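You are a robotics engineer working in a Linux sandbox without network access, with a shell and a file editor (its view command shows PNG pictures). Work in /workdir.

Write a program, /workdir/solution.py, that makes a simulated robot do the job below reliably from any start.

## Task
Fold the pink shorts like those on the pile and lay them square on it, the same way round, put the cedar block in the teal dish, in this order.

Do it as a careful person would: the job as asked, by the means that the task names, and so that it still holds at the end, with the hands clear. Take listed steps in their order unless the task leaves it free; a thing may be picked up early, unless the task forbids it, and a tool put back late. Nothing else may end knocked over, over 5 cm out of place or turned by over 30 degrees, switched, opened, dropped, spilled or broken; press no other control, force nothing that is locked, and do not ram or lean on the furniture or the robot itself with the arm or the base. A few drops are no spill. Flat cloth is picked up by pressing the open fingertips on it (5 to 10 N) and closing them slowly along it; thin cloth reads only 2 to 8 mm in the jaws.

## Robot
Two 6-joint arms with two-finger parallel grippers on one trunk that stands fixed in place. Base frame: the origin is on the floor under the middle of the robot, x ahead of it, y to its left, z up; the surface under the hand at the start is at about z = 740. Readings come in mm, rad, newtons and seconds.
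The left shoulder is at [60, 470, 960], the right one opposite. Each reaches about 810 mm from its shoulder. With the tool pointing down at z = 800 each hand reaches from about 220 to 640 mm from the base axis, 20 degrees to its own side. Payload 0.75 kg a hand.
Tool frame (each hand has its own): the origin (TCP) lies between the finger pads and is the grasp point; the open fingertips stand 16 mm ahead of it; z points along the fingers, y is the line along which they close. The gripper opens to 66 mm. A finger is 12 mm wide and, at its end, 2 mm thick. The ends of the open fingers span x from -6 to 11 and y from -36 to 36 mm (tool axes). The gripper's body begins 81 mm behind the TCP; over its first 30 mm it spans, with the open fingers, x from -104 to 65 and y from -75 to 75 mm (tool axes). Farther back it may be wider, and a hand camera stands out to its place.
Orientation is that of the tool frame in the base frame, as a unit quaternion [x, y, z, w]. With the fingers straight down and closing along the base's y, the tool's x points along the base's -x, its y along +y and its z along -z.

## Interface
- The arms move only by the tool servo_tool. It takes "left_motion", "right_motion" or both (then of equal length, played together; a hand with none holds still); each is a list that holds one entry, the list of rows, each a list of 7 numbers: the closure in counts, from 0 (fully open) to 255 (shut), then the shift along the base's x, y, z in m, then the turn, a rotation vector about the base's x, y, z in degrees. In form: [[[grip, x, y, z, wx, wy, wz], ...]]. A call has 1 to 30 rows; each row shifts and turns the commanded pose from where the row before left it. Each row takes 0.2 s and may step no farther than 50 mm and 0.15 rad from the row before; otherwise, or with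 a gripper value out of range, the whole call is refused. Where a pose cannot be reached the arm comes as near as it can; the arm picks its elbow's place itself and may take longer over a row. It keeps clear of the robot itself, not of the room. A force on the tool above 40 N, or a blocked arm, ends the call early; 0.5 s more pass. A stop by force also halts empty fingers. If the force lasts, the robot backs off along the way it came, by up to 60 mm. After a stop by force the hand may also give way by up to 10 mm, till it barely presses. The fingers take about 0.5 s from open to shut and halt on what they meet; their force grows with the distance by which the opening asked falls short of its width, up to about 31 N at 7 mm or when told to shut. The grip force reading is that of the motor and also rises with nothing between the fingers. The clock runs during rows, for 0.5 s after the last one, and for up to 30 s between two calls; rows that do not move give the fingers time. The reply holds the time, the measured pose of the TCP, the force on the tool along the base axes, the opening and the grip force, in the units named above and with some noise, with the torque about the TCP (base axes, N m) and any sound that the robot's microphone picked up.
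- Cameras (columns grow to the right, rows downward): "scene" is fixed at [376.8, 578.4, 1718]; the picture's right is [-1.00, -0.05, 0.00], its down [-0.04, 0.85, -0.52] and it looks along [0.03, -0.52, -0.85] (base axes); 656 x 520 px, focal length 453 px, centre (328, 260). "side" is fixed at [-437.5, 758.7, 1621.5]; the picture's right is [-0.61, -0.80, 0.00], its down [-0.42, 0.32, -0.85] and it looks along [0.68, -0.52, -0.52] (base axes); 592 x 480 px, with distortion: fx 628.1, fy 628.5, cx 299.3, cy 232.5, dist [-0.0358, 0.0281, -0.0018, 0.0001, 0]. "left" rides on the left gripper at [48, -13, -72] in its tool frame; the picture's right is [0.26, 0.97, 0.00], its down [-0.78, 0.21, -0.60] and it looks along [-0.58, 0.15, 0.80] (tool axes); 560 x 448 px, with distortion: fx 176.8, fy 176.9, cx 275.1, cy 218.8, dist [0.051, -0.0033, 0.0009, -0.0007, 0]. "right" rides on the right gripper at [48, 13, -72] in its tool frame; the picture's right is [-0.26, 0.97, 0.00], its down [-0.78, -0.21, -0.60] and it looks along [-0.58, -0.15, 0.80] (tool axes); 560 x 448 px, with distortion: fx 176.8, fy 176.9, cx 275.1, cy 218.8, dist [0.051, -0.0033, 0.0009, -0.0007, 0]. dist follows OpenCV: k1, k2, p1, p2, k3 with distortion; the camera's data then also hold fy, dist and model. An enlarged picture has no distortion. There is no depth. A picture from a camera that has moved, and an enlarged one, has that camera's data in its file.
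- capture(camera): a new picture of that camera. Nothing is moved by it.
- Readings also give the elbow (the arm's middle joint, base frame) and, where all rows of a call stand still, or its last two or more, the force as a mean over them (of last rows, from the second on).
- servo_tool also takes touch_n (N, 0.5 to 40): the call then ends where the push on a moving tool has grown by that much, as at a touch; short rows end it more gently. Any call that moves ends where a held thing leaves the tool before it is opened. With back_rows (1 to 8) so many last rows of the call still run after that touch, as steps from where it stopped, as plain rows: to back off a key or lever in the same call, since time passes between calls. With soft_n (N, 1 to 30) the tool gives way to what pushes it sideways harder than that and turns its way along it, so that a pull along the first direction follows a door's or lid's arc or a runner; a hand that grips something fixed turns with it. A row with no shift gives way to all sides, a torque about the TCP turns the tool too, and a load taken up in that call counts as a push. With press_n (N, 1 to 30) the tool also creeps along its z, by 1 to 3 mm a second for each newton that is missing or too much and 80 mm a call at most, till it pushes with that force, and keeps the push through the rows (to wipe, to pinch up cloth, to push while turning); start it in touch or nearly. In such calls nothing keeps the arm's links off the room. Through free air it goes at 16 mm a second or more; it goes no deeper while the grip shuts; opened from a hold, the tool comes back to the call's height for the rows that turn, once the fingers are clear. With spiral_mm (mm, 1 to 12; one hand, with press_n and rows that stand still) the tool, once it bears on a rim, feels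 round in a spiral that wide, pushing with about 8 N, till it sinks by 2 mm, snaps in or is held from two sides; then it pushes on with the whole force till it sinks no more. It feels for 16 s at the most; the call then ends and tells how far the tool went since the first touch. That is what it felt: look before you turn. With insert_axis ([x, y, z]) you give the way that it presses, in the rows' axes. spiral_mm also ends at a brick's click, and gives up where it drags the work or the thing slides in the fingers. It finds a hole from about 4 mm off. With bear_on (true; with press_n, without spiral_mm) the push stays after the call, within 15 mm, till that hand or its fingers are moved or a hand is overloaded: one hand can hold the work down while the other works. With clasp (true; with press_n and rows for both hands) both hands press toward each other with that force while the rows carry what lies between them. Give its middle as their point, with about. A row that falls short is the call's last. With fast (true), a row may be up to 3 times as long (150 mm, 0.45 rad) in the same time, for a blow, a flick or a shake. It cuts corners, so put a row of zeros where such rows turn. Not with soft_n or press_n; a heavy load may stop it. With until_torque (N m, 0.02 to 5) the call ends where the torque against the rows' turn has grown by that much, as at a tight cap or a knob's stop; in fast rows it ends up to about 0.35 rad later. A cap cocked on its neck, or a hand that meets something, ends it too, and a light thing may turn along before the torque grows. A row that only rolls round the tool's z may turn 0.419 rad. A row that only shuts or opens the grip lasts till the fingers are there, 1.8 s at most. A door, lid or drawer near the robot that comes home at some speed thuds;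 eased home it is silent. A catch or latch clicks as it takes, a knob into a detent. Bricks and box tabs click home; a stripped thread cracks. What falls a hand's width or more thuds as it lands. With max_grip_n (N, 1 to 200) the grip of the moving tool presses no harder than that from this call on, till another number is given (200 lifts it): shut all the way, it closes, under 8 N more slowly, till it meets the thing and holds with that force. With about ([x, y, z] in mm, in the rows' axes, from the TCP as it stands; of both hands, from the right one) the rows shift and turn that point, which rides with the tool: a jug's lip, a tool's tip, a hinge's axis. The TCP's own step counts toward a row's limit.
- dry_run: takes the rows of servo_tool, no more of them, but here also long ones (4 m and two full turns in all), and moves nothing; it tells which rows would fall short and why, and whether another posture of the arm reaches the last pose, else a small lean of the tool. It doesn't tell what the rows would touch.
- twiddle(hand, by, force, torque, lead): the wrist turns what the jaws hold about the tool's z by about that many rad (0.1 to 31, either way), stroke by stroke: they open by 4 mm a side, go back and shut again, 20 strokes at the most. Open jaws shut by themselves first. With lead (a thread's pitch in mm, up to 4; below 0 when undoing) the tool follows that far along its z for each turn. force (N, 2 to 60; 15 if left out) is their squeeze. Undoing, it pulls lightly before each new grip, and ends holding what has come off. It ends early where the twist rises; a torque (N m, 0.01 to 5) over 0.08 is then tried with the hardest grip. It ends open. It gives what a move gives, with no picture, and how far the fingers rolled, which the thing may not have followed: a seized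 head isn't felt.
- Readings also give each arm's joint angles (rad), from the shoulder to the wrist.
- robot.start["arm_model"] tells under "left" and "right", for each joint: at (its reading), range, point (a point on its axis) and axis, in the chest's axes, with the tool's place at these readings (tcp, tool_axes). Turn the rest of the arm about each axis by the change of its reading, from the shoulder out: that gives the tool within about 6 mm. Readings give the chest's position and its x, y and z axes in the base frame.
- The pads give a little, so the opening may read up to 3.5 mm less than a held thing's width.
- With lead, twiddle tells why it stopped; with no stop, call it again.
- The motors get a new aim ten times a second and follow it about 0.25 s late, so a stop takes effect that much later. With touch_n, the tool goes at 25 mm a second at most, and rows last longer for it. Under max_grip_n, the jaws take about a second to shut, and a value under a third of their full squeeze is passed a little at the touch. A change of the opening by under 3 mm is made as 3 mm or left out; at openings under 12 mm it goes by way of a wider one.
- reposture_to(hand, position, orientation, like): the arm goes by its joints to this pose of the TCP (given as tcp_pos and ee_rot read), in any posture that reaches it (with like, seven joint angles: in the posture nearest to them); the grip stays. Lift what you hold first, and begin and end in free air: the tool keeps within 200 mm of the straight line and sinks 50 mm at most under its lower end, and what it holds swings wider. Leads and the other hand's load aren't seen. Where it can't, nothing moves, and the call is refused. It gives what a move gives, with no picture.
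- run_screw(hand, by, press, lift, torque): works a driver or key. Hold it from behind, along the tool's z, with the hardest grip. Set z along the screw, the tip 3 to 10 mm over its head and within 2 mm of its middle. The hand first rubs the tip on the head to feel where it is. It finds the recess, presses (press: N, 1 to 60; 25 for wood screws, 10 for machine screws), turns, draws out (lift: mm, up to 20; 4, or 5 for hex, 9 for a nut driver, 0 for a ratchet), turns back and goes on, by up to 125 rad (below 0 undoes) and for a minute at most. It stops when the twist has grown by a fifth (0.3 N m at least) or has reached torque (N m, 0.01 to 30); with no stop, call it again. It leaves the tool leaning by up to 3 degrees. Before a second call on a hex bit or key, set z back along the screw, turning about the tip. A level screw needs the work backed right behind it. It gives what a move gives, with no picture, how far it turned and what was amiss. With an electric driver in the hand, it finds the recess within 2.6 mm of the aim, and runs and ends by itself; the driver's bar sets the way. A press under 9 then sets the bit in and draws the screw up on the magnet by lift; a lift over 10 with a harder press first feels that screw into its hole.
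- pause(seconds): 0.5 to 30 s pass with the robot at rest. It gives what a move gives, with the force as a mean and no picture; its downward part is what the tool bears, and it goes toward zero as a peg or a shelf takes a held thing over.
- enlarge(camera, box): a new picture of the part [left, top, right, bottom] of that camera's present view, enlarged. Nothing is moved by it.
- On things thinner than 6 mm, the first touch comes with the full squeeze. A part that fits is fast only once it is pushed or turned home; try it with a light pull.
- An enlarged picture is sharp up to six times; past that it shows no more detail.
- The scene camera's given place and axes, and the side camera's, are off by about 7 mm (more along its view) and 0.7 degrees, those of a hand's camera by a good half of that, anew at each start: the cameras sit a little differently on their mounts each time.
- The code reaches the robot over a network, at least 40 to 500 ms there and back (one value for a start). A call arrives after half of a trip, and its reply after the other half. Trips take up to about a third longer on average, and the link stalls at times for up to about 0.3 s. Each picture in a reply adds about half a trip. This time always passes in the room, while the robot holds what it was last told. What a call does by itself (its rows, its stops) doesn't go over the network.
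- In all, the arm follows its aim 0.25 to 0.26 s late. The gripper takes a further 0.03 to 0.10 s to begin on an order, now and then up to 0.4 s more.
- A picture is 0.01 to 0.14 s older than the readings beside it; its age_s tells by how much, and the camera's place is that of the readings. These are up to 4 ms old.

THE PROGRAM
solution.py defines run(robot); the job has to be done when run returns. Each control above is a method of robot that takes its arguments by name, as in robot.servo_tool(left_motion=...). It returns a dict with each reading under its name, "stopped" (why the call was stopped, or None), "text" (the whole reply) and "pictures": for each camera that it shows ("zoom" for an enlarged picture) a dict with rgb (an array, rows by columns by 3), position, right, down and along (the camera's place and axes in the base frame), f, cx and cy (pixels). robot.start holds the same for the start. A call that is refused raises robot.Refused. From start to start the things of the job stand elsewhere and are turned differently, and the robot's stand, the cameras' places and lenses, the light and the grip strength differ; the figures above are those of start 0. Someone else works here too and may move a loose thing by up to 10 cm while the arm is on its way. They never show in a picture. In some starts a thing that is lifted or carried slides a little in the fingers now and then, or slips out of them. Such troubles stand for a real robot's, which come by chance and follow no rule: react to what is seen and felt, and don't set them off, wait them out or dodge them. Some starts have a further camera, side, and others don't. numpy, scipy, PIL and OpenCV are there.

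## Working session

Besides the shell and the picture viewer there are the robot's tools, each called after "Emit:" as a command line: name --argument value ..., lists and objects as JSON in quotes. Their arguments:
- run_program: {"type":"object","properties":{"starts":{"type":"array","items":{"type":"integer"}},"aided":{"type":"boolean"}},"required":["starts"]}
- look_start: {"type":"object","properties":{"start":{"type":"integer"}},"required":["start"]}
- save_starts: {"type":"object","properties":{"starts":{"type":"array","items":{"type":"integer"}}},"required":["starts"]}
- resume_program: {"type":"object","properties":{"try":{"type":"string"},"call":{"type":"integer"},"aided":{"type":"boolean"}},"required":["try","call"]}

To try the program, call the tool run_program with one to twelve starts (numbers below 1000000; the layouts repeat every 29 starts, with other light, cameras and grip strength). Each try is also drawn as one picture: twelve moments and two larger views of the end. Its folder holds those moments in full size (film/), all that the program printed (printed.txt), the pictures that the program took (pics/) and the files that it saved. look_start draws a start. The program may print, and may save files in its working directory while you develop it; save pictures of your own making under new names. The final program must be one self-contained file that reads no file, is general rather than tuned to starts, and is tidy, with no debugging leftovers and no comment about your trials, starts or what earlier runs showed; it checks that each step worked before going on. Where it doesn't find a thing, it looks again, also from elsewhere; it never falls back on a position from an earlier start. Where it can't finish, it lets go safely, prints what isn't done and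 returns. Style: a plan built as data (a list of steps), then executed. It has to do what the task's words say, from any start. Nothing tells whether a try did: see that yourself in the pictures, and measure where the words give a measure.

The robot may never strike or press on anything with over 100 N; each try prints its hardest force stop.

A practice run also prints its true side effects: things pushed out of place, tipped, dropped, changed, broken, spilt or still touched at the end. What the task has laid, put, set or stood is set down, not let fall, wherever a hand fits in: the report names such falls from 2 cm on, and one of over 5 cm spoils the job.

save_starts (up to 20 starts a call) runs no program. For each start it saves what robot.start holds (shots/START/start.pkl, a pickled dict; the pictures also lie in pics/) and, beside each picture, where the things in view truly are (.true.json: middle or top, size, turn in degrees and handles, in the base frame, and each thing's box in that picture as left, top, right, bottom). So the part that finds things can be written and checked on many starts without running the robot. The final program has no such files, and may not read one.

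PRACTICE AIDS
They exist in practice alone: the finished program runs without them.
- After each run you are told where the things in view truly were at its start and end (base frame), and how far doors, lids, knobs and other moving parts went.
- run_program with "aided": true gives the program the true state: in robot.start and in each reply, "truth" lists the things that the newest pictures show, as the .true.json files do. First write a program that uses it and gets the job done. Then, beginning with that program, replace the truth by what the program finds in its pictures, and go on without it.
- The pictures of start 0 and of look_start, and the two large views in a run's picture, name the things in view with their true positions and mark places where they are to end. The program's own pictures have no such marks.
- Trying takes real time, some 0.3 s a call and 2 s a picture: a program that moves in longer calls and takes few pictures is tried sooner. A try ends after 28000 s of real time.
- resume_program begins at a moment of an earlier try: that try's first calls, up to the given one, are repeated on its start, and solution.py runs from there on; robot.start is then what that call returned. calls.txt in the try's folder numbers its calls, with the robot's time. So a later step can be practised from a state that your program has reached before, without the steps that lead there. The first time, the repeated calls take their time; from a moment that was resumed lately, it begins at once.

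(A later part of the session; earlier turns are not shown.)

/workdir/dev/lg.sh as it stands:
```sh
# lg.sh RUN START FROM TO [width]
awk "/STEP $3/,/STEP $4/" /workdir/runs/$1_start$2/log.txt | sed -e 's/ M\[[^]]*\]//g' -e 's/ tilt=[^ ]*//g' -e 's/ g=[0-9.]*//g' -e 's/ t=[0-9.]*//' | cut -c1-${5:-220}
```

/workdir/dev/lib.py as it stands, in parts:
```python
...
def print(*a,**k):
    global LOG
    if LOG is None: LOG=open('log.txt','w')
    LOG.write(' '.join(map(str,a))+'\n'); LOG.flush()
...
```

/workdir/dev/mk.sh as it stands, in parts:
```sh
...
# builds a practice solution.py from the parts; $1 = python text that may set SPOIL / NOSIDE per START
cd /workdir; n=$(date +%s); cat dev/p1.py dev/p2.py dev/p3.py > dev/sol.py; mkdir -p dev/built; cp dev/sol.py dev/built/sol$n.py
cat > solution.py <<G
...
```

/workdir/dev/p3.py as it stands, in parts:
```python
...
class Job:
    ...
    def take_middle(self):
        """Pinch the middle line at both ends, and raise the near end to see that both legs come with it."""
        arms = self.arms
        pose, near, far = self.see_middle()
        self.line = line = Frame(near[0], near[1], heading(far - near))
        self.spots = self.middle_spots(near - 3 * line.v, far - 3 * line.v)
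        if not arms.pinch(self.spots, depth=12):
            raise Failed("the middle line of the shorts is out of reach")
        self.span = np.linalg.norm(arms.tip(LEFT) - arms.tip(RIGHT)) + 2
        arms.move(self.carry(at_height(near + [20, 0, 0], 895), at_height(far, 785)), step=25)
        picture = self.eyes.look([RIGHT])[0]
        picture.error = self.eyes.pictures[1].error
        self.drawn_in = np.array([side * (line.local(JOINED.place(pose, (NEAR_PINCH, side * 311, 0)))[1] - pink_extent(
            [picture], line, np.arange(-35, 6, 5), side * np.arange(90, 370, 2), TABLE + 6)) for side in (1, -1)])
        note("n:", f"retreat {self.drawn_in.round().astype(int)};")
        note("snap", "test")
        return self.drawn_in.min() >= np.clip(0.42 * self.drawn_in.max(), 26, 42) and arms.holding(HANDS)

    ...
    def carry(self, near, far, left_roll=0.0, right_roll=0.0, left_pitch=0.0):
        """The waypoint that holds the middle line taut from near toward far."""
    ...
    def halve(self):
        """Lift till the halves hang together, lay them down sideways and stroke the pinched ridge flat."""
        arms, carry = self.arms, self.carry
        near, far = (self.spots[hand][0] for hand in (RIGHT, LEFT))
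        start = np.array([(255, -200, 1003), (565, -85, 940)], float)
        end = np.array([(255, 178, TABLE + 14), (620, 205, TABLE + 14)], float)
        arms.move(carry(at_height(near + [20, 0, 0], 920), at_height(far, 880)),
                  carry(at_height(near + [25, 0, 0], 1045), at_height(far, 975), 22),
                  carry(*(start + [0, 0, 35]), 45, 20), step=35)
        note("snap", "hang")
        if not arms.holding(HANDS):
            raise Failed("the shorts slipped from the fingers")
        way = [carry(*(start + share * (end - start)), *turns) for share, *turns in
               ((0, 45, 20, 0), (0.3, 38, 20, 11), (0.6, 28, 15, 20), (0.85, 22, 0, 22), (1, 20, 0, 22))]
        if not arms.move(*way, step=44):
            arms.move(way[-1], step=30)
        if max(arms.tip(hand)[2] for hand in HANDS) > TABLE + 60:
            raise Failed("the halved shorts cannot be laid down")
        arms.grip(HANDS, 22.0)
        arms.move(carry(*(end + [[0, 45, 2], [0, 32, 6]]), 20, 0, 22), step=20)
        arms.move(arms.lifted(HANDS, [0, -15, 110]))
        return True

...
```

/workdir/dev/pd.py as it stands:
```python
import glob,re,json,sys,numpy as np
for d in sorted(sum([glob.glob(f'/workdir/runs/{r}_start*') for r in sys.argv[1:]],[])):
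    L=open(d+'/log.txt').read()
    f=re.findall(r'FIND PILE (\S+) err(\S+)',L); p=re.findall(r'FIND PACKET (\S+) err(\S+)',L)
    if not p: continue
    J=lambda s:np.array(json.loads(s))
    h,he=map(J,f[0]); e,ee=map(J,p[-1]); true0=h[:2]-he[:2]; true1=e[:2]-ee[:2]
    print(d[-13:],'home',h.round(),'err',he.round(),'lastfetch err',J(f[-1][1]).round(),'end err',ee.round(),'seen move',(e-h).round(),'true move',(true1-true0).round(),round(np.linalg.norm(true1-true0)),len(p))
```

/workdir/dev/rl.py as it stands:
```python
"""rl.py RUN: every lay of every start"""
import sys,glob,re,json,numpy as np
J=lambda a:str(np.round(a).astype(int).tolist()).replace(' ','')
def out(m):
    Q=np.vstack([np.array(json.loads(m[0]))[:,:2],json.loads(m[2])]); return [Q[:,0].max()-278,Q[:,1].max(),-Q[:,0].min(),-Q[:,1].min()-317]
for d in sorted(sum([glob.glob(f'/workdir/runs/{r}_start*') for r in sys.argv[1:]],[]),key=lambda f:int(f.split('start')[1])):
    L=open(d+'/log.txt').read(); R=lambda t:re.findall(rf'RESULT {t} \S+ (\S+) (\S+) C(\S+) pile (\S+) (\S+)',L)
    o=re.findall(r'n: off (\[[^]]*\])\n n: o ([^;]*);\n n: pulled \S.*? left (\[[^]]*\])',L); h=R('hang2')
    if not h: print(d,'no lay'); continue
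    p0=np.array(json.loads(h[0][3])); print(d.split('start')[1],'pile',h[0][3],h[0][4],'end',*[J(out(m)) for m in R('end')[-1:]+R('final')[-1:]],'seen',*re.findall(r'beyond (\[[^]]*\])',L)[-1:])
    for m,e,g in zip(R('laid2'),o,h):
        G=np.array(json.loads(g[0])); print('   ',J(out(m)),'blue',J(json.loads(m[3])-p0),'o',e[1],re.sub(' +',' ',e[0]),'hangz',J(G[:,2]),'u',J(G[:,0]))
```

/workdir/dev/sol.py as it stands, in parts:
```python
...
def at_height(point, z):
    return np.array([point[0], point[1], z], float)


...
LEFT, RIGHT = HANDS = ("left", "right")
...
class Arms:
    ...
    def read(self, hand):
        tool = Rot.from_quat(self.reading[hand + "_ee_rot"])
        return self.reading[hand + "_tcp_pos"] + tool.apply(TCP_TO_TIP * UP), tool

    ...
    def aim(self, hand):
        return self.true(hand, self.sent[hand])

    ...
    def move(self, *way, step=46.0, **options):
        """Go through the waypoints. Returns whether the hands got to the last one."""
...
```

Emit:
resume_program --try "043_start281" --call 39

```text
start 281: the program ran to its end; ended at 40 s after 12 calls; force stops 0; side effects: fs shorts is still touched; picture: runs/044_start281/film.png
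truly, at the start (base frame, mm): pink shorts middle [426.0, 40.0, 743.0], its own corners (two of the hem, then the upper outer ends) [[188.0, -277.0, 746.0], [188.0, 357.0, 746.0], [668.0, 239.0, 746.0], [667.0, -155.0, 750.0]], the middle of its top edge [668.0, 40.0, 743.0], 100% lying open; cedar block middle [567.0, -467.0, 751.0], turned -115.0 degrees; teal dish top [473.0, 408.0, 744.0], turned -109.0 degrees; folded blue shorts middle [316.0, -457.0, 764.0], turned -90.0 degrees; folded yellow shorts middle [322.0, -463.0, 748.0], turned -92.0 degrees; teal dish middle [473.0, 408.0, 751.0], turned -109.0 degrees
truly, at the end (base frame, mm): pink shorts middle [426.0, 67.0, 744.0], its own corners (two of the hem, then the upper outer ends) [[193.0, -192.0, 754.0], [156.0, 289.0, 755.0], [646.0, 253.0, 749.0], [674.0, -90.0, 750.0]], the middle of its top edge [658.0, 80.0, 763.0], 87% lying open; cedar block middle [567.0, -467.0, 751.0], turned -115.0 degrees; teal dish top [473.0, 408.0, 744.0], turned -109.0 degrees; teal dish middle [473.0, 408.0, 751.0], turned -109.0 degrees
028.1]
right_tcp_pos: [260.6, 53.4, 752.6]
right_ee_rot: [-0.08, 0.995, -0.014, -0.061]
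right_contact_force: [5.6, 11.2, 13.7]
right_mean force: [4.79, 11.44, 14.82]
right_torque: [-0.24, 0.41, -0.1]
right_grip_width: 4.1
right_grasp_force: 25.8
right_joint angles: [1.171, 1.08, 0.0, 0.822, 0.098, 1.321, 0.983]
right_elbow: [173.9, -200.0, 1049.0]
chest position: [-0.0, -0.1, 960.0]
chest axes: [[1.0, 0.0, 0.0003], [0.0, 1.0, 0.0001], [-0.0003, -0.0001, 1.0]]
none :: right hand would fall short: row 3, 4, 5, 6, 7 (row 3: the arm would meet the other arm; short by 6.0 mm and 0.0 rad; another posture of the arm reaches the last pose)
roll+10 :: right hand would fall short: row 3, 4, 5, 6, 7 (row 3: the arm would meet the other arm; short by 6.0 mm and 0.0 rad; another posture of the arm reaches the last pose)
roll+20 :: right hand would fall short: row 3, 4, 5, 6, 7 (row 3: the arm would meet the other arm; short by 6.0 mm and 0.017 rad; another posture of the arm reaches the last pose)
pitch-8 :: right hand would fall short: row 3, 4, 5, 6, 7 (row 3: the arm would meet the other arm; short by 7.0 mm and 0.0 rad; another posture of the arm reaches the last pose)
pitch+8 :: right hand would fall short: row 3, 4, 5, 6, 7 (row 3: the arm would meet the other arm; short by 4.0 mm and 0.0 rad; no clear posture reaches the last pose from here; it does with the tool turned by [0.506, 0.087, -0.14] rad about the base axes)
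yaw-15 :: right hand would fall short: row 3, 4, 5, 6, 7 (row 3: the arm would meet the other arm; short by 4.0 mm and 0.0 rad; another posture of the arm reaches the last pose)
yaw+15 :: right hand would fall short: row 3, 4, 5, 6, 7 (row 3: the arm would meet the other arm; short by 6.0 mm and 0.017 rad; another posture of the arm reaches the last pose)
lroll-10 :: right hand would fall short: row 4, 5, 6, 7 (row 4: the arm would meet the other arm; short by 24.0 mm and 0.0 rad; another posture of the arm reaches the last pose)
lroll-20 :: right hand would fall short: row 4, 5 (row 4: the arm would meet the other arm; short by 23.0 mm and 0.0 rad; another posture of the arm reaches the last pose)
roll+5 :: right hand would fall short: row 3, 4, 5, 6, 7 (row 3: the arm would meet the other arm; short by 6.0 mm and 0.0 rad; another posture of the arm reaches the last pose)
noshift :: right hand would fall short: row 4, 5, 6, 7 (row 4: the arm would meet the other arm; short by 21.0 mm and 0.0 rad; another posture of the arm reaches the last pose)
```

```bash
cd /workdir; cat > solution.py <<'EOF'
import numpy as np, re
def run(robot):
    r = robot.pause(seconds=0.5)
    print(r["left_tcp_pos"], r["left_ee_rot"], r["left_elbow"], r["left_joint angles"])
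    n = 7
    for name, rturn, lturn, rshift in [("roll+10",(10,0,0),(0,0,0),(20,0,168)),("roll+20",(20,0,0),(0,0,0),(20,0,168)),
            ("pitch-8",(0,-8,0),(0,0,0),(20,0,168)),("pitch+8",(0,8,0),(0,0,0),(20,0,168)),("yaw-15",(0,0,-15),(0,0,0),(20,0,168)),("yaw-30",(0,0,-30),(0,0,0),(20,0,168)),
            ("lroll-10",(0,0,0),(-10,0,0),(20,0,168)),("lroll-20",(0,0,0),(-20,0,0),(20,0,168)),("lyaw-10",(0,0,0),(0,0,-10),(20,0,168)),("lyaw-20",(0,0,0),(0,0,-20),(20,0,168)),
            ("both",(10,0,0),(-10,0,0),(20,0,168)),("both2",(10,0,-15),(-10,0,0),(20,0,168)),("lpitch",(0,0,0),(0,6,0),(20,0,168))]:
        right = [[255, 0,0,0.006, *(np.array(rturn)/4).tolist()] for _ in range(4)] + [[255, *((np.array(rshift)-[0,0,24])/1000/n).tolist(), 0,0,0] for _ in range(n)]
        left = [[255, 0,0,0.006, *(np.array(lturn)/4).tolist()] for _ in range(4)] + [[255, -0.010/n, 0, 0.025/n, 0,0,0] for _ in range(n)]
        try:
            d = robot.dry_run(left_motion=[left], right_motion=[right])
            print(name, "::", d["text"][:130].replace("\n", " | "))
        except Exception as e:
            print(name, "refused", e)
EOF
```

```text
(no output)
```

Emit:
resume_program --try "043_start281" --call 39

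```text
start 281: the program ran to its end; ended at 40 s after 14 calls; force stops 0; side effects: fs shorts is still touched; picture: runs/045_start281/film.png
truly, at the start (base frame, mm): pink shorts middle [426.0, 40.0, 743.0], its own corners (two of the hem, then the upper outer ends) [[188.0, -277.0, 746.0], [188.0, 357.0, 746.0], [668.0, 239.0, 746.0], [667.0, -155.0, 750.0]], the middle of its top edge [668.0, 40.0, 743.0], 100% lying open; cedar block middle [567.0, -467.0, 751.0], turned -115.0 degrees; teal dish top [473.0, 408.0, 744.0], turned -109.0 degrees; folded blue shorts middle [316.0, -457.0, 764.0], turned -90.0 degrees; folded yellow shorts middle [322.0, -463.0, 748.0], turned -92.0 degrees; teal dish middle [473.0, 408.0, 751.0], turned -109.0 degrees
truly, at the end (base frame, mm): pink shorts middle [426.0, 67.0, 744.0], its own corners (two of the hem, then the upper outer ends) [[193.0, -192.0, 754.0], [156.0, 289.0, 755.0], [646.0, 253.0, 749.0], [674.0, -90.0, 750.0]], the middle of its top edge [658.0, 80.0, 763.0], 87% lying open; cedar block middle [567.0, -467.0, 751.0], turned -115.0 degrees; teal dish top [473.0, 408.0, 744.0], turned -109.0 degrees; teal dish middle [473.0, 408.0, 751.0], turned -109.0 degrees
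[605.2, 47.5, 769.3] [0.087, 0.919, -0.003, 0.385] [270.2, 258.1, 1028.1] [0.791, 1.15, 0.0, 0.824, -0.808, 0.675, 1.124]
roll+10 :: right hand would fall short: row 7, 8, 9, 10, 11 (row 7: the arm would meet the other arm; short by 4.0 mm and 0.0 rad; another po
roll+20 :: every row is in reach
pitch-8 :: right hand would fall short: row 7, 8, 9, 10, 11 (row 7: the arm would meet the other arm; short by 5.0 mm and 0.0 rad; another po
pitch+8 :: right hand would fall short: row 8, 9, 10, 11 (row 8: the arm would meet the other arm; short by 22.0 mm and 0.0 rad; no clear pos
yaw-15 :: every row is in reach
yaw-30 :: every row is in reach
lroll-10 :: right hand would fall short: row 8, 9, 10, 11 (row 8: the arm would meet the other arm; short by 19.0 mm and 0.0 rad; another post
lroll-20 :: every row is in reach
lyaw-10 :: right hand would fall short: row 8, 9, 10, 11 (row 8: the arm would meet the other arm; short by 8.0 mm and 0.0 rad; another postu
lyaw-20 :: every row is in reach
both :: every row is in reach
both2 :: every row is in reach
lpitch :: right hand would fall short: row 8, 9, 10, 11 (row 8: the arm would meet the other arm; short by 7.0 mm and 0.0 rad; another postu
```

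```bash
cd /workdir; for p in 1 2 3; do cp dev/p$p.py dev/p${p}_043.py; done
python3 - <<'EOF'
p='dev/p3.py'; s=open(p).read()
old="""        arms.move(self.carry(at_height(near + [20, 0, 0], 895), at_height(far, 785)), step=25)
"""
new="""        high, low = at_height(near + [20, 0, 0], 895), at_height(far, 785)
        if not arms.move(self.carry(high, low), step=25):       # the right hand tilts out from under the left arm
            arms.move(*(self.carry(tip, low, right_roll=-22) for tip in (arms.aim(RIGHT)[0], high)), step=25)
"""
assert old in s; s=s.replace(old,new)
old="""        arms.move(carry(at_height(near + [20, 0, 0], 920), at_height(far, 880)),
"""
new="""        arms.move(carry(at_height(near + [20, 0, 0], 920), at_height(far, 880), 16),
"""
assert old in s; s=s.replace(old,new)
open(p,'w').write(s)
EOF
bash dev/mk.sh "NOSIDE=START%3==0"; cat dev/mk.sh; timeout 500 python3 dev/mock.py 2>&1 | tail -5
```

```text
#!/bin/bash
# builds a practice solution.py from the parts; $1 = python text that may set SPOIL / NOSIDE per START
cd /workdir; n=$(date +%s); cat dev/p1.py dev/p2.py dev/p3.py > dev/sol.py; mkdir -p dev/built; cp dev/sol.py dev/built/sol$n.py
cat > solution.py <<G
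import sys; sys.path[:0]=['/workdir/dev','/workdir/dev/built']
import harness, sol$n as m
def run(robot):
    START=harness.START; SPOIL=0; NOSIDE=False
    ${1:-pass}
    harness.log('T',SPOIL,NOSIDE)
    w=harness.install(m,robot)
    if NOSIDE: w.start=dict(w.start,pictures={k:v for k,v in w.start['pictures'].items() if k!='side'})
    if SPOIL:
        f=m.Job.middle_spots; n=[0]
        def g(near,far):
            n[0]+=1
            return f(near+[0,SPOIL*(n[0]==2),0],far)
        m.Job.middle_spots=staticmethod(g)
    m.run(w)
G
python3 -c "import sys; sys.path.insert(0,'dev'); import sol"
```

Emit:
run_program --starts '[281,284,285,286,287,288,289,290,292,293,294,295]' --aided true

```text
start 281: the program ran to its end; ended at 240 s after 224 calls; force stops 0; side effects: none; picture: runs/046_start281/film.png
truly, at the start (base frame, mm): pink shorts middle [426.0, 40.0, 743.0], its own corners (two of the hem, then the upper outer ends) [[188.0, -277.0, 746.0], [188.0, 357.0, 746.0], [668.0, 239.0, 746.0], [667.0, -155.0, 750.0]], the middle of its top edge [668.0, 40.0, 743.0], 100% lying open; cedar block middle [567.0, -467.0, 751.0], turned -115.0 degrees; teal dish top [473.0, 408.0, 744.0], turned -109.0 degrees; folded blue shorts middle [316.0, -457.0, 764.0], turned -90.0 degrees; folded yellow shorts middle [322.0, -463.0, 748.0], turned -92.0 degrees; teal dish middle [473.0, 408.0, 751.0], turned -109.0 degrees
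truly, at the end (base frame, mm): pink shorts middle [329.0, -438.0, 782.0], its own corners (two of the hem, then the upper outer ends) [[384.0, -602.0, 773.0], [395.0, -622.0, 769.0], [457.0, -504.0, 773.0], [460.0, -485.0, 797.0]], the middle of its top edge [467.0, -308.0, 775.0], 30% lying open; cedar block middle [471.0, 400.0, 755.0], turned -10.0 degrees; teal dish top [473.0, 408.0, 744.0], turned -109.0 degrees; folded blue shorts middle [336.0, -455.0, 764.0], turned -90.0 degrees; folded yellow shorts middle [349.0, -447.0, 748.0], turned -93.0 degrees; teal dish middle [473.0, 408.0, 751.0], turned -109.0 degrees

start 284: the program ran to its end; ended at 256 s after 222 calls; force stops 0; side effects: none; picture: runs/046_start284/film.png
truly, at the start (base frame, mm): pink shorts middle [426.0, -60.0, 743.0], its own corners (two of the hem, then the upper outer ends) [[188.0, -377.0, 746.0], [188.0, 257.0, 746.0], [668.0, 139.0, 746.0], [667.0, -255.0, 750.0]], the middle of its top edge [668.0, -60.0, 743.0], 100% lying open; cedar block middle [629.0, -427.0, 751.0], turned 170.0 degrees; teal dish top [586.0, 275.0, 744.0], turned -64.0 degrees; teal dish middle [586.0, 275.0, 751.0], turned -64.0 degrees
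truly, at the end (base frame, mm): pink shorts middle [384.0, -529.0, 782.0], its own corners (two of the hem, then the upper outer ends) [[432.0, -681.0, 773.0], [457.0, -704.0, 778.0], [526.0, -592.0, 773.0], [524.0, -583.0, 793.0]], the middle of its top edge [534.0, -400.0, 777.0], 30% lying open; cedar block middle [596.0, 286.0, 755.0], turned -20.0 degrees; teal dish top [596.0, 287.0, 744.0], turned -62.0 degrees; folded blue shorts middle [396.0, -550.0, 764.0], turned -92.0 degrees; folded yellow shorts middle [403.0, -550.0, 748.0], turned -95.0 degrees; teal dish middle [596.0, 287.0, 751.0], turned -62.0 degrees

start 285: the program ran to its end; ended at 238 s after 196 calls; force stops 0; side effects: none; picture: runs/046_start285/film.png
truly, at the start (base frame, mm): pink shorts middle [476.0, 40.0, 743.0], its own corners (two of the hem, then the upper outer ends) [[238.0, -277.0, 746.0], [238.0, 357.0, 746.0], [718.0, 239.0, 746.0], [717.0, -155.0, 750.0]], the middle of its top edge [718.0, 40.0, 743.0], 100% lying open; cedar block middle [634.0, -488.0, 751.0], turned 139.0 degrees; teal dish top [551.0, 437.0, 744.0], turned -125.0 degrees; folded blue shorts middle [379.0, -448.0, 764.0], turned -84.0 degrees; folded yellow shorts middle [386.0, -453.0, 748.0], turned -87.0 degrees
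truly, at the end (base frame, mm): pink shorts middle [372.0, -444.0, 782.0], its own corners (two of the hem, then the upper outer ends) [[465.0, -585.0, 770.0], [465.0, -605.0, 775.0], [486.0, -493.0, 773.0], [497.0, -521.0, 787.0]], the middle of its top edge [504.0, -324.0, 791.0], 28% lying open; cedar block middle [554.0, 436.0, 755.0], turned -4.0 degrees; teal dish top [551.0, 437.0, 744.0], turned -125.0 degrees; folded blue shorts middle [380.0, -455.0, 764.0], turned -83.0 degrees; folded yellow shorts middle [388.0, -446.0, 748.0], turned -86.0 degrees; teal dish middle [551.0, 437.0, 751.0], turned -125.0 degrees

start 286: the program ran to its end; ended at 260 s after 227 calls; force stops 0; side effects: none; picture: runs/046_start286/film.png
truly, at the start (base frame, mm): pink shorts middle [426.0, -10.0, 743.0], its own corners (two of the hem, then the upper outer ends) [[188.0, -327.0, 746.0], [188.0, 307.0, 746.0], [668.0, 189.0, 746.0], [667.0, -205.0, 750.0]], the middle of its top edge [668.0, -10.0, 743.0], 100% lying open; cedar block middle [612.0, -456.0, 751.0], turned -160.0 degrees; teal dish top [645.0, 327.0, 744.0], turned -125.0 degrees; folded blue shorts middle [339.0, -521.0, 764.0], turned -89.0 degrees; folded yellow shorts middle [345.0, -526.0, 748.0], turned -92.0 degrees
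truly, at the end (base frame, mm): pink shorts middle [337.0, -509.0, 782.0], its own corners (two of the hem, then the upper outer ends) [[397.0, -665.0, 773.0], [403.0, -683.0, 792.0], [465.0, -560.0, 773.0], [473.0, -569.0, 795.0]], the middle of its top edge [480.0, -375.0, 780.0], 30% lying open; cedar block middle [651.0, 333.0, 755.0], turned -13.0 degrees; teal dish top [646.0, 334.0, 744.0], turned -125.0 degrees; folded blue shorts middle [344.0, -520.0, 764.0], turned -90.0 degrees; folded yellow shorts middle [353.0, -518.0, 748.0], turned -93.0 degrees; teal dish middle [646.0, 334.0, 751.0], turned -125.0 degrees

start 287: the program ran to its end; ended at 279 s after 195 calls; force stops 0; side effects: none; picture: runs/046_start287/film.png
truly, at the start (base frame, mm): pink shorts middle [476.0, -10.0, 743.0], its own corners (two of the hem, then the upper outer ends) [[238.0, -327.0, 746.0], [238.0, 307.0, 746.0], [718.0, 189.0, 746.0], [717.0, -205.0, 750.0]], the middle of its top edge [718.0, -10.0, 743.0], 100% lying open; cedar block middle [635.0, -452.0, 751.0], turned -126.0 degrees; teal dish top [624.0, 378.0, 744.0], turned -103.0 degrees; folded blue shorts middle [413.0, -486.0, 764.0], turned -89.0 degrees; folded yellow shorts middle [419.0, -491.0, 748.0], turned -91.0 degrees
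truly, at the end (base frame, mm): pink shorts middle [399.0, -476.0, 782.0], its own corners (two of the hem, then the upper outer ends) [[473.0, -631.0, 774.0], [469.0, -642.0, 784.0], [509.0, -531.0, 773.0], [532.0, -544.0, 787.0]], the middle of its top edge [538.0, -356.0, 773.0], 29% lying open; cedar block middle [625.0, 376.0, 755.0], turned -10.0 degrees; teal dish top [624.0, 378.0, 744.0], turned -103.0 degrees; folded blue shorts middle [410.0, -491.0, 764.0], turned -86.0 degrees; folded yellow shorts middle [419.0, -491.0, 748.0], turned -89.0 degrees; teal dish middle [624.0, 378.0, 751.0], turned -103.0 degrees

start 288: the program ran to its end; ended at 274 s after 210 calls; force stops 0; side effects: none; picture: runs/046_start288/film.png
truly, at the start (base frame, mm): pink shorts middle [426.0, -10.0, 743.0], its own corners (two of the hem, then the upper outer ends) [[188.0, -327.0, 746.0], [188.0, 307.0, 746.0], [668.0, 189.0, 746.0], [667.0, -205.0, 750.0]], the middle of its top edge [668.0, -10.0, 743.0], 100% lying open; cedar block middle [661.0, -428.0, 751.0], turned -52.0 degrees; teal dish top [617.0, 384.0, 744.0], turned -108.0 degrees; folded blue shorts middle [373.0, -505.0, 764.0], turned -86.0 degrees; folded yellow shorts middle [380.0, -510.0, 748.0], turned -89.0 degrees
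truly, at the end (base frame, mm): pink shorts middle [356.0, -491.0, 782.0], its own corners (two of the hem, then the upper outer ends) [[399.0, -626.0, 773.0], [419.0, -639.0, 773.0], [519.0, -511.0, 750.0], [512.0, -527.0, 801.0]], the middle of its top edge [494.0, -336.0, 786.0], 31% lying open; cedar block middle [622.0, 386.0, 755.0], turned 170.0 degrees; teal dish top [617.0, 384.0, 744.0], turned -108.0 degrees; folded blue shorts middle [363.0, -502.0, 764.0], turned -85.0 degrees; folded yellow shorts middle [377.0, -500.0, 748.0], turned -87.0 degrees; teal dish middle [617.0, 384.0, 751.0], turned -108.0 degrees

start 289: the program ran to its end; ended at 274 s after 238 calls; force stops 0; side effects: none; picture: runs/046_start289/film.png
truly, at the start (base frame, mm): pink shorts middle [426.0, 40.0, 743.0], its own corners (two of the hem, then the upper outer ends) [[188.0, -277.0, 746.0], [188.0, 357.0, 746.0], [668.0, 239.0, 746.0], [667.0, -155.0, 750.0]], the middle of its top edge [668.0, 40.0, 743.0], 100% lying open; cedar block middle [655.0, -400.0, 751.0], turned 0.0 degrees; teal dish top [550.0, 409.0, 744.0], turned -112.0 degrees; teal dish middle [550.0, 409.0, 751.0], turned -112.0 degrees
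truly, at the end (base frame, mm): pink shorts middle [387.0, -455.0, 782.0], its own corners (two of the hem, then the upper outer ends) [[429.0, -596.0, 773.0], [458.0, -637.0, 776.0], [520.0, -504.0, 773.0], [532.0, -496.0, 800.0]], the middle of its top edge [530.0, -316.0, 776.0], 31% lying open; cedar block middle [548.0, 405.0, 755.0], turned 173.0 degrees; teal dish top [550.0, 409.0, 744.0], turned -112.0 degrees; folded blue shorts middle [403.0, -473.0, 764.0], turned -89.0 degrees; folded yellow shorts middle [411.0, -473.0, 748.0], turned -92.0 degrees; teal dish middle [550.0, 409.0, 751.0], turned -112.0 degrees

start 290: the program ran to its end; ended at 269 s after 197 calls; force stops 0; side effects: none; picture: runs/046_start290/film.png
truly, at the start (base frame, mm): pink shorts middle [426.0, 90.0, 743.0], its own corners (two of the hem, then the upper outer ends) [[188.0, -227.0, 746.0], [188.0, 407.0, 746.0], [668.0, 289.0, 746.0], [667.0, -105.0, 750.0]], the middle of its top edge [668.0, 90.0, 743.0], 100% lying open; cedar block middle [622.0, -364.0, 751.0], turned 84.0 degrees; teal dish top [558.0, 427.0, 744.0], turned -95.0 degrees; folded blue shorts middle [311.0, -415.0, 764.0], turned -91.0 degrees; folded yellow shorts middle [317.0, -420.0, 748.0], turned -94.0 degrees
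truly, at the end (base frame, mm): pink shorts middle [328.0, -403.0, 782.0], its own corners (two of the hem, then the upper outer ends) [[381.0, -544.0, 773.0], [407.0, -569.0, 781.0], [473.0, -467.0, 775.0], [478.0, -452.0, 791.0]], the middle of its top edge [477.0, -271.0, 775.0], 30% lying open; cedar block middle [555.0, 422.0, 755.0], turned 175.0 degrees; teal dish top [558.0, 427.0, 744.0], turned -95.0 degrees; folded blue shorts middle [344.0, -419.0, 764.0], turned -91.0 degrees; folded yellow shorts middle [351.0, -419.0, 748.0], turned -93.0 degrees; teal dish middle [558.0, 427.0, 751.0], turned -95.0 degrees

start 292: the program ran to its end; ended at 245 s after 219 calls; force stops 0; side effects: none; picture: runs/046_start292/film.png
truly, at the start (base frame, mm): pink shorts middle [426.0, -10.0, 743.0], its own corners (two of the hem, then the upper outer ends) [[188.0, -327.0, 746.0], [188.0, 307.0, 746.0], [668.0, 189.0, 746.0], [667.0, -205.0, 750.0]], the middle of its top edge [668.0, -10.0, 743.0], 100% lying open; cedar block middle [604.0, -350.0, 751.0], turned -61.0 degrees; teal dish top [456.0, 394.0, 744.0], turned -90.0 degrees; folded blue shorts middle [342.0, -506.0, 764.0], turned -86.0 degrees; folded yellow shorts middle [349.0, -511.0, 748.0], turned -88.0 degrees
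truly, at the end (base frame, mm): pink shorts middle [338.0, -492.0, 781.0], its own corners (two of the hem, then the upper outer ends) [[402.0, -645.0, 773.0], [417.0, -651.0, 785.0], [485.0, -540.0, 773.0], [491.0, -542.0, 801.0]], the middle of its top edge [480.0, -350.0, 786.0], 30% lying open; cedar block middle [458.0, 394.0, 755.0], turned 169.0 degrees; teal dish top [456.0, 394.0, 744.0], turned -90.0 degrees; folded blue shorts middle [356.0, -504.0, 764.0], turned -85.0 degrees; folded yellow shorts middle [368.0, -494.0, 748.0], turned -88.0 degrees; teal dish middle [456.0, 394.0, 751.0], turned -90.0 degrees

start 293: the program ran to its end; ended at 308 s after 231 calls; force stops 0; side effects: none; picture: runs/046_start293/film.png
truly, at the start (base frame, mm): pink shorts middle [426.0, 90.0, 743.0], its own corners (two of the hem, then the upper outer ends) [[188.0, -227.0, 746.0], [188.0, 407.0, 746.0], [668.0, 289.0, 746.0], [667.0, -105.0, 750.0]], the middle of its top edge [668.0, 90.0, 743.0], 100% lying open; cedar block middle [638.0, -433.0, 751.0], turned -116.0 degrees; teal dish top [612.0, 424.0, 744.0], turned -82.0 degrees; folded blue shorts middle [359.0, -423.0, 764.0], turned -89.0 degrees; folded yellow shorts middle [365.0, -428.0, 748.0], turned -92.0 degrees; teal dish middle [612.0, 424.0, 751.0], turned -82.0 degrees
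truly, at the end (base frame, mm): pink shorts middle [341.0, -405.0, 782.0], its own corners (two of the hem, then the upper outer ends) [[374.0, -545.0, 774.0], [388.0, -587.0, 779.0], [485.0, -467.0, 773.0], [489.0, -458.0, 800.0]], the middle of its top edge [502.0, -274.0, 783.0], 31% lying open; cedar block middle [610.0, 420.0, 755.0], turned -5.0 degrees; teal dish top [612.0, 424.0, 744.0], turned -82.0 degrees; folded blue shorts middle [354.0, -425.0, 764.0], turned -93.0 degrees; folded yellow shorts middle [365.0, -423.0, 748.0], turned -96.0 degrees; teal dish middle [612.0, 424.0, 751.0], turned -82.0 degrees

start 294: the program ran to its end; ended at 235 s after 183 calls; force stops 0; side effects: none; picture: runs/046_start294/film.png
truly, at the start (base frame, mm): pink shorts middle [476.0, 90.0, 743.0], its own corners (two of the hem, then the upper outer ends) [[238.0, -227.0, 746.0], [238.0, 407.0, 746.0], [718.0, 289.0, 746.0], [717.0, -105.0, 750.0]], the middle of its top edge [718.0, 90.0, 743.0], 100% lying open; cedar block middle [651.0, -271.0, 751.0], turned -57.0 degrees; teal dish top [627.0, 440.0, 744.0], turned -99.0 degrees; folded blue shorts middle [407.0, -418.0, 764.0], turned -89.0 degrees; folded yellow shorts middle [414.0, -424.0, 748.0], turned -91.0 degrees; teal dish middle [627.0, 440.0, 751.0], turned -99.0 degrees
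truly, at the end (base frame, mm): pink shorts middle [394.0, -409.0, 782.0], its own corners (two of the hem, then the upper outer ends) [[407.0, -520.0, 773.0], [466.0, -575.0, 783.0], [559.0, -420.0, 768.0], [561.0, -432.0, 790.0]], the middle of its top edge [522.0, -240.0, 783.0], 31% lying open; cedar block middle [480.0, 554.0, 751.0], turned -179.0 degrees; teal dish top [627.0, 440.0, 744.0], turned -99.0 degrees; folded blue shorts middle [411.0, -420.0, 764.0], turned -86.0 degrees; folded yellow shorts middle [418.0, -420.0, 748.0], turned -89.0 degrees; teal dish middle [627.0, 440.0, 751.0], turned -99.0 degrees
Could not put the block in the dish: the teal thing is not to be seen.
Not done: put the block in the dish.

start 295: the program ran to its end; ended at 244 s after 215 calls; force stops 1, the hardest at 40 N; side effects: none; picture: runs/046_start295/film.png
truly, at the start (base frame, mm): pink shorts middle [426.0, 90.0, 743.0], its own corners (two of the hem, then the upper outer ends) [[188.0, -227.0, 746.0], [188.0, 407.0, 746.0], [668.0, 289.0, 746.0], [667.0, -105.0, 750.0]], the middle of its top edge [668.0, 90.0, 743.0], 100% lying open; cedar block middle [659.0, -393.0, 751.0], turned -101.0 degrees; teal dish top [521.0, 498.0, 744.0], turned -113.0 degrees; folded blue shorts middle [310.0, -417.0, 764.0], turned -89.0 degrees; folded yellow shorts middle [317.0, -423.0, 748.0], turned -92.0 degrees; teal dish middle [521.0, 498.0, 751.0], turned -113.0 degrees
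truly, at the end (base frame, mm): pink shorts middle [334.0, -396.0, 783.0], its own corners (two of the hem, then the upper outer ends) [[401.0, -557.0, 773.0], [418.0, -564.0, 772.0], [476.0, -451.0, 774.0], [481.0, -436.0, 796.0]], the middle of its top edge [471.0, -258.0, 774.0], 30% lying open; cedar block middle [516.0, 495.0, 755.0], turned 3.0 degrees; teal dish top [521.0, 498.0, 744.0], turned -113.0 degrees; folded blue shorts middle [344.0, -415.0, 764.0], turned -88.0 degrees; folded yellow shorts middle [352.0, -415.0, 748.0], turned -91.0 degrees; teal dish middle [521.0, 498.0, 751.0], turned -113.0 degrees
```

```bash
cd /workdir; python3 dev/rl.py 046; python3 dev/pd.py 046; python3 dev/mv.py pack 4 400 046 end
```

```text
281 pile [378,-215] 6.0 end [-5,2,-4,4] [-5,-2,-1,9] seen [-6. 14.  6.  7.]
    [-8,-13,-30,18] blue [-1,0] o 2 -17 0.6 [ 3 -4 -4 -11 -8 38 -4 -6] hangz [81,56,22,46,34] u [239,266,333,371,364]
    [-4,-1,-33,4] blue [-3,-1] o -1 -2 -1.5 [ 3 -4 -4 5 4 16 -4 -9] hangz [70,51,20,41,31] u [278,282,336,366,349]
284 pile [394,-202] 10.0 end [-7,1,5,-8] [-6,-2,6,-7] seen [ -2.   7.  10. -13.]
    [-6,1,-17,-9] blue [-1,0] o 1 3 -0.7 [-2 -8 -4 1 -7 0 1] hangz [84,64,12,27,16] u [272,285,292,349,346]
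285 pile [385,-223] 13.0 end [1,-8,4,-4] [0,-12,5,1] seen [-4. -7.  5. -5.]
    [-13,-25,-38,-3] blue [0,0] o -3 -8 2.3 [ 2 -4 -4 -18 -20 -5 -13 -20] hangz [58,52,30,54,46] u [233,291,308,369,368]
    [0,-15,-25,-4] blue [-1,0] o 0 -4 -0.9 [ 11 -5 -4 -12 -14 -4 -4 -14] hangz [48,48,25,51,42] u [257,292,303,361,362]
286 pile [373,-216] 12.0 end [-5,-9,-3,2] [-3,-10,-2,5] seen [-4. -4.  1.  4.]
    [-5,-10,-26,1] blue [-2,-1] o -1 -6 -0.1 [ -6 -6 -4 -11 -7 9 -2 -5] hangz [69,72,28,56,33] u [276,300,315,388,359]
287 pile [396,-196] 10.0 end [0,-14,2,2] [2,-13,3,5] seen [-3. -2.  7.  0.]
    [-1,-19,-31,3] blue [-2,0] o 0 -5 -1.7 [ 4 -6 -4 -12 -12 0 -1 -6] hangz [66,73,-3,32,14] u [254,283,318,359,362]
288 pile [394,-216] 8.0 end [16,-7,4,-14] [16,-5,3,-14] seen [  8.  -9.   7. -11.]
    [16,-6,-15,-24] blue [-7,-1] o 0 8 -2.0 [ -9 -9 -4 -11 -6 -31 6 2] hangz [94,86,-3,19,-2] u [256,276,273,360,299]
    [16,-6,-20,-15] blue [-9,-1] o 1 -1 -1.2 [ -7 -8 -4 -22 -12 -17 3 4] hangz [95,85,-18,16,4] u [267,284,286,356,329]
289 pile [389,-213] 10.0 end [-8,4,-1,2] [-7,0,1,6] seen [-5.  9. 11.  3.]
    [-9,-6,-18,11] blue [-2,0] o -4 -12 -3.8 [ -1 -13 -4 -3 20] hangz [79,60,24,30,26] u [265,289,301,352,334]
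    [-8,3,-22,1] blue [-3,-1] o -1 0 0.2 [ 2 -13 -4 6 11 13] hangz [78,57,21,26,30] u [266,282,294,341,311]
290 pile [360,-196] 4.0 end [-4,-7,-6,-10] [-4,-6,-7,-10] seen [-5. -6.  7. -5.]
    [-4,-7,-26,-10] blue [-2,0] o -0 -6 1.0 [ 1 -7 -4 -16 -5 3 -5 -8] hangz [81,62,15,20,11] u [241,263,278,334,307]
292 pile [397,-198] 7.0 end [1,-13,0,-9] [-2,-16,0,-7] seen [ -0.  -5.   9. -10.]
    [1,-14,-23,-1] blue [-2,0] o -1 -8 -1.4 [ -5 -5 -4 -17 -22 -1 1 -8] hangz [86,86,10,26,7] u [265,284,276,349,344]
    [1,-10,-26,-9] blue [-3,0] o 0 -0 -1.1 [ -4 -5 -4 -12 -15 -15 1 -5] hangz [84,82,4,21,9] u [261,280,280,332,318]
293 pile [399,-227] 7.0 end [1,2,-4,-2] [1,0,-3,1] seen [-3.  8.  9.  4.]
    [-2,-9,-18,3] blue [-2,0] o 1 -8 -0.9 [ -2 -7 -4 -10 -7 14 2 -2] hangz [86,81,8,25,11] u [253,286,259,344,335]
    [1,1,-28,-3] blue [-5,-1] o 1 -3 -1.1 [ 0 -8 -4 -5 1 10 1 -1] hangz [87,74,0,27,17] u [267,275,302,359,341]
294 pile [393,-194] 9.0 end [10,15,-3,-1] [10,13,-3,0] seen [15.  8.  3. -2.]
    [11,13,-10,-2] blue [-1,0] o 1 3 1.4 [ -6 -15 -4 8 -5 -4 10] hangz [82,66,1,2,24] u [253,283,268,346,366]
295 pile [346,-206] 7.0 end [-4,-1,-2,-8] [-3,-1,-3,-7] seen [ -0.   0.   4. -10.]
    [-5,-1,-24,-8] blue [-1,0] o -1 3 -0.6 [ -6 -12 -4 -8 4 -8 0 -1] hangz [72,52,14,27,15] u [264,273,301,356,336]
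/046_start281 home [ 315. -462.   -0.] err [-1. -5. -0.] lastfetch err [ 0. -8. -0.] end err [  2. -12.  -1.] seen move [23. -4. -1.] true move [20.  2.] 20 2
/046_start284 home [ 377. -546.   -4.] err [-3.  0. -1.] lastfetch err [-2. -2. -1.] end err [-3. -3. -2.] seen move [16. -7.  0.] true move [16. -3.] 16 2
/046_start285 home [ 378. -451.    5.] err [-1. -3. -1.] lastfetch err [ 0.  0. -1.] end err [ 3. -8. -1.] seen move [  5. -12.   1.] true move [ 1. -7.] 7 2
/046_start286 home [ 344. -523.    1.] err [ 6. -2. -0.] lastfetch err [ 3. -2. -0.] end err [ 6. -4. -1.] seen move [ 6. -1. -2.] true move [5. 1.] 5 3
/046_start287 home [ 414. -482.    1.] err [1. 4. 0.] lastfetch err [ 0.  2. -0.] end err [ 5.  2. -2.] seen move [ 1. -7.  1.] true move [-3. -5.] 6 2
/046_start288 home [ 365. -500.    4.] err [-8.  5. -0.] lastfetch err [-10.  -2.   1.] end err [1. 3. 0.] seen move [-1.  1.  2.] true move [-10.   3.] 10 3
/046_start289 home [ 408. -474.   -1.] err [ 2. -1. -1.] lastfetch err [ 2. -3. -0.] end err [ 6. -2. -1.] seen move [ 1. -0.  0.] true move [-3.  0.] 3 2
/046_start290 home [ 308. -412.   -2.] err [-3.  3. -1.] lastfetch err [-4.  5. -1.] end err [-1.  5. -1.] seen move [35. -2.  1.] true move [33. -4.] 33 2
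/046_start292 home [ 337. -504.    4.] err [-5.  2.  0.] lastfetch err [-9.  2.  1.] end err [-6.  0.  1.] seen move [13.  0.  1.] true move [14.  2.] 14 2
/046_start293 home [ 353. -421.   -0.] err [-6.  2. -1.] lastfetch err [-6.  1. -1.] end err [-2. -0. -1.] seen move [-0. -4. -4.] true move [-5. -2.] 5 3
/046_start294 home [ 404. -417.    1.] err [-4.  1.  0.] lastfetch err [-4.  2.  0.] end err [-2.  3. -1.] seen move [5. 0. 2.] true move [ 4. -2.] 4 2
/046_start295 home [ 310. -419.    0.] err [ 0. -2. -1.] lastfetch err [-1. -2. -1.] end err [ 2. -0. -2.] seen move [35.  4. -0.] true move [34.  2.] 34 2
```

```bash
cd /workdir; bash dev/lg.sh 046 294 deliver_block END 240; grep -c "meet the other" runs/046*/log.txt
```

```text
STEP deliver_block W=1568
131 travel:458 l[340,420,1023] e[0,0,3] F[-1,0,0] w=65.9 a[-0.6,-0.1,-0.0] 
132 travel:458 r[469,-404,1017] e[-1,-4,-3] F[-10,-2,-3] w=65.9 a[-1.0,0.7,-0.0] 
 FIND BLOCK [649.8,-269.2,-60.6] err[-1.2,1.8,-3.6] 0.71 1.0 r[0.0,0.0,0.0,0.0,0.0,0.0]off[2,1,1]
135 take_block:1103 r[470,-402,1017] e[0,-2,-3] F[-6,-1,-1] w=65.9 a[-0.7,0.6,-0.0] 
136 hover:1092 r[626,-253,844] e[-2,0,-6] F[-16,-10,0] w=65.9 a[-0.7,1.1,0.5] 
 FIND BLOCK [651.2,-269.0,-56.6] err[0.2,2.0,0.4] 0.69 0.92 r[0.0,0.1,0.0,-1.0,0.2,-0.2]off[2,7,7]
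139 take_block:1114 r[652,-273,777] e[-2,-2,-3] F[-4,-2,4] w=65.9 a[-0.9,0.9,-0.1] 
140 take_block:1116 r[652,-273,745] e[-3,-4,-5] F[-17,-9,8] w=65.9 a[-1.1,1.3,-0.1] 
141 take_block:1119 r[653,-273,744] e[-3,-3,-5] F[-6,-2,5] w=35.1 a[-1.0,1.1,-0.2] 
142 deliver_block:1157 r[650,-275,774] e[-6,-6,-25] F[8,4,-8] w=35.1 a[-1.8,2.2,-0.4] 
143 deliver_block:1162 r[585,-195,778] e[-5,-3,-20] F[15,9,-8] w=35.1 a[-1.5,1.1,-0.0] 
144 set_block:1131 r[408,-2,776] e[-2,-5,-4] F[-9,-7,4] w=35.1 a[-0.4,0.1,-0.1] 
145 set_block:1137 r[412,3,745] e[0,-4,3] F[-8,-9,10] w=35.1 a[-0.1,-0.1,0.0] 
146 set_block:1139 r[415,3,744] e[3,-5,2] F[-5,-6,9] w=53.7 a[0.2,-0.0,-0.5] 
147 set_block:1141 r[410,-17,819] e[-1,-3,-17] F[10,9,-6] w=54.0 a[-0.6,1.1,-0.1] 
148 travel:458 r[342,-420,1015] e[2,0,-5] F[2,0,-5] w=65.9 a[-0.2,1.0,0.4] 
149 travel:458 l[346,-15,957] e[-4,2,-3] F[-9,17,-6] w=65.9 a[0.3,-0.2,0.0] 
 FIND BLOCK [409.1,12.3,-89.0] err[1.1,4.3,1.0] 0.83 1.0 l[0.2,-0.1,0.0,0.4,1.0,1.0]off[2,7,-2]
152 take_block:1103 l[347,-16,958] e[-2,1,-2] F[-9,16,-4] w=65.9 a[0.2,-0.3,0.0] 
153 hover:1092 l[405,18,847] e[-4,2,-3] F[-12,17,-2] w=65.9 a[-0.0,1.4,0.3] 
 FIND BLOCK [408.0,13.9,-90.0] err[-0.0,5.9,-0.0] 0.8 0.89 l[0.0,-0.0,-0.0,0.4,0.4,0.8]off[1,6,-2]
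156 take_block:1114 l[406,16,782] e[-2,2,2] F[2,-1,4] w=65.9 a[-0.3,1.3,0.1] 
157 take_block:1116 l[406,16,746] e[-3,4,0] F[-7,9,4] w=65.9 a[-0.0,1.5,0.1] 
158 take_block:1119 l[406,16,744] e[-3,3,-3] F[-5,7,3] w=35.1 a[-0.0,1.5,0.1] 
159 deliver_block:1157 l[403,21,775] e[-7,9,-22] F[1,0,-8] w=35.1 a[1.6,2.6,-0.1] 
160 hover:1092 l[622,444,796] e[-5,2,-4] F[-19,1,0] w=35.1 a[-0.5,0.3,0.3] 
 FIND DISH [627.1,443.5,-9.4] err[0.1,3.5,-0.4] 0.2 0.4 l[0.0,-0.0,0.0,0.0,0.0,0.6]off[1,5,-3]
163 travel:458 l[522,442,950] e[2,0,-10] F[15,0,0] w=35.1 a[-0.6,0.8,-0.0] 
 FIND DISH [490.0,-90.0,-33.0] err[-137.0,-530.0,-24.0] 0.16 0.0 l[0.0,0.0,0.0,0.0,0.0,-0.0]off[1,5,-2]
166 travel:458 l[473,399,1013] e[3,-1,-7] F[14,-2,2] w=35.1 a[-0.6,0.5,-0.2] 
 FIND DISH [645.0,322.5,27.0] err[18.0,-117.5,36.0] 0.16 0.0 l[0.0,0.0,0.0,0.0,-0.0,0.0]off[1,5,-2]
169 travel:458 l[426,150,1048] e[-4,0,-2] F[-13,11,-8] w=35.1 a[-0.2,-0.1,-0.6] 
 FIND DISH [628.0,442.0,-10.3] err[1.0,2.0,-1.3] 0.34 0.36 l[0.1,-0.0,0.0,-0.0,0.0,0.1]off[1,6,-3]
172 travel:458 l[474,560,978] e[-6,0,-2] F[-12,-3,-2] w=35.1 a[-0.9,0.6,0.2] 
 FIND DISH [630.4,444.9,-9.7] err[3.4,4.9,-0.7] 0.27 0.12 l[0.0,0.0,0.0,-0.0,0.0,-0.0]off[1,4,-2]
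PRINT Could not put the block in the dish: the teal thing is not to be seen.
 SNAP failed 176 [[407,-520,773],[466,-575,783],[559,-420,768],[561,-432,790]] [522,-240,783] 810.0
177 clear_hands:1180 l[478,559,756] e[-2,-1,4] F[2,1,5] w=35.1 a[-0.8,-0.5,0.1] 
178 clear_hands:1181 l[478,559,756] e[-2,-1,4] F[0,0,-1] w=65.9 a[-0.9,-0.5,0.1] 
179 clear_hands:1182 l[475,558,885] e[-5,-2,-11] F[0,-1,-6] w=65.9 a[-1.3,1.2,-0.0] r[345,-423,1020] e[2,-1,0] F[1,0,0] w=65.9 a[-0.4,0.7,0.1] 
180 travel:458 l[342,421,1020] e[2,1,0] F[10,-2,2] w=65.9 a[-0.7,-0.2,-0.0] r[343,-421,1018] e[3,-1,-2] F[9,1,3] w=65.9 a[-0.7,0.8,-0.0] 
 SNAP final 181 [[407,-520,773],[466,-575,783],[559,-420,768],[561,-432,790]] [522,-240,783] 810.0
 RESULT final HR,HL,WL,WR,S [[128,-258,1],[183,-317,11],[287,-169,-4],[288,-181,18],[262,13,11]] 38.0 C[[262,13],[18,-26],[3,-298],[183,-317]] pile [411,-420] 4.0
182 clear_hands:1182 l[341,421,1020] e[1,1,0] F[10,-1,2] w=65.9 a[-0.7,-0.1,-0.0] r[343,-421,1018] e[3,-1,-2] F[9,1,2] w=65.9 a[-0.7,0.8,-0.0] 
183 travel:458 l[341,421,1020] e[1,1,0] F[10,-2,2] w=65.9 a[-0.7,-0.1,-0.0] r[343,-421,1018] e[3,-1,-2] F[9,1,3] w=65.9 a[-0.7,0.8,-0.0] 
PRINT Not done: put the block in the dish.
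runs/046_start281/log.txt:3
runs/046_start284/log.txt:0
runs/046_start285/log.txt:0
runs/046_start286/log.txt:0
runs/046_start287/log.txt:0
runs/046_start288/log.txt:0
runs/046_start289/log.txt:0
runs/046_start290/log.txt:0
runs/046_start292/log.txt:0
runs/046_start293/log.txt:0
runs/046_start294/log.txt:0
runs/046_start295/log.txt:0
```

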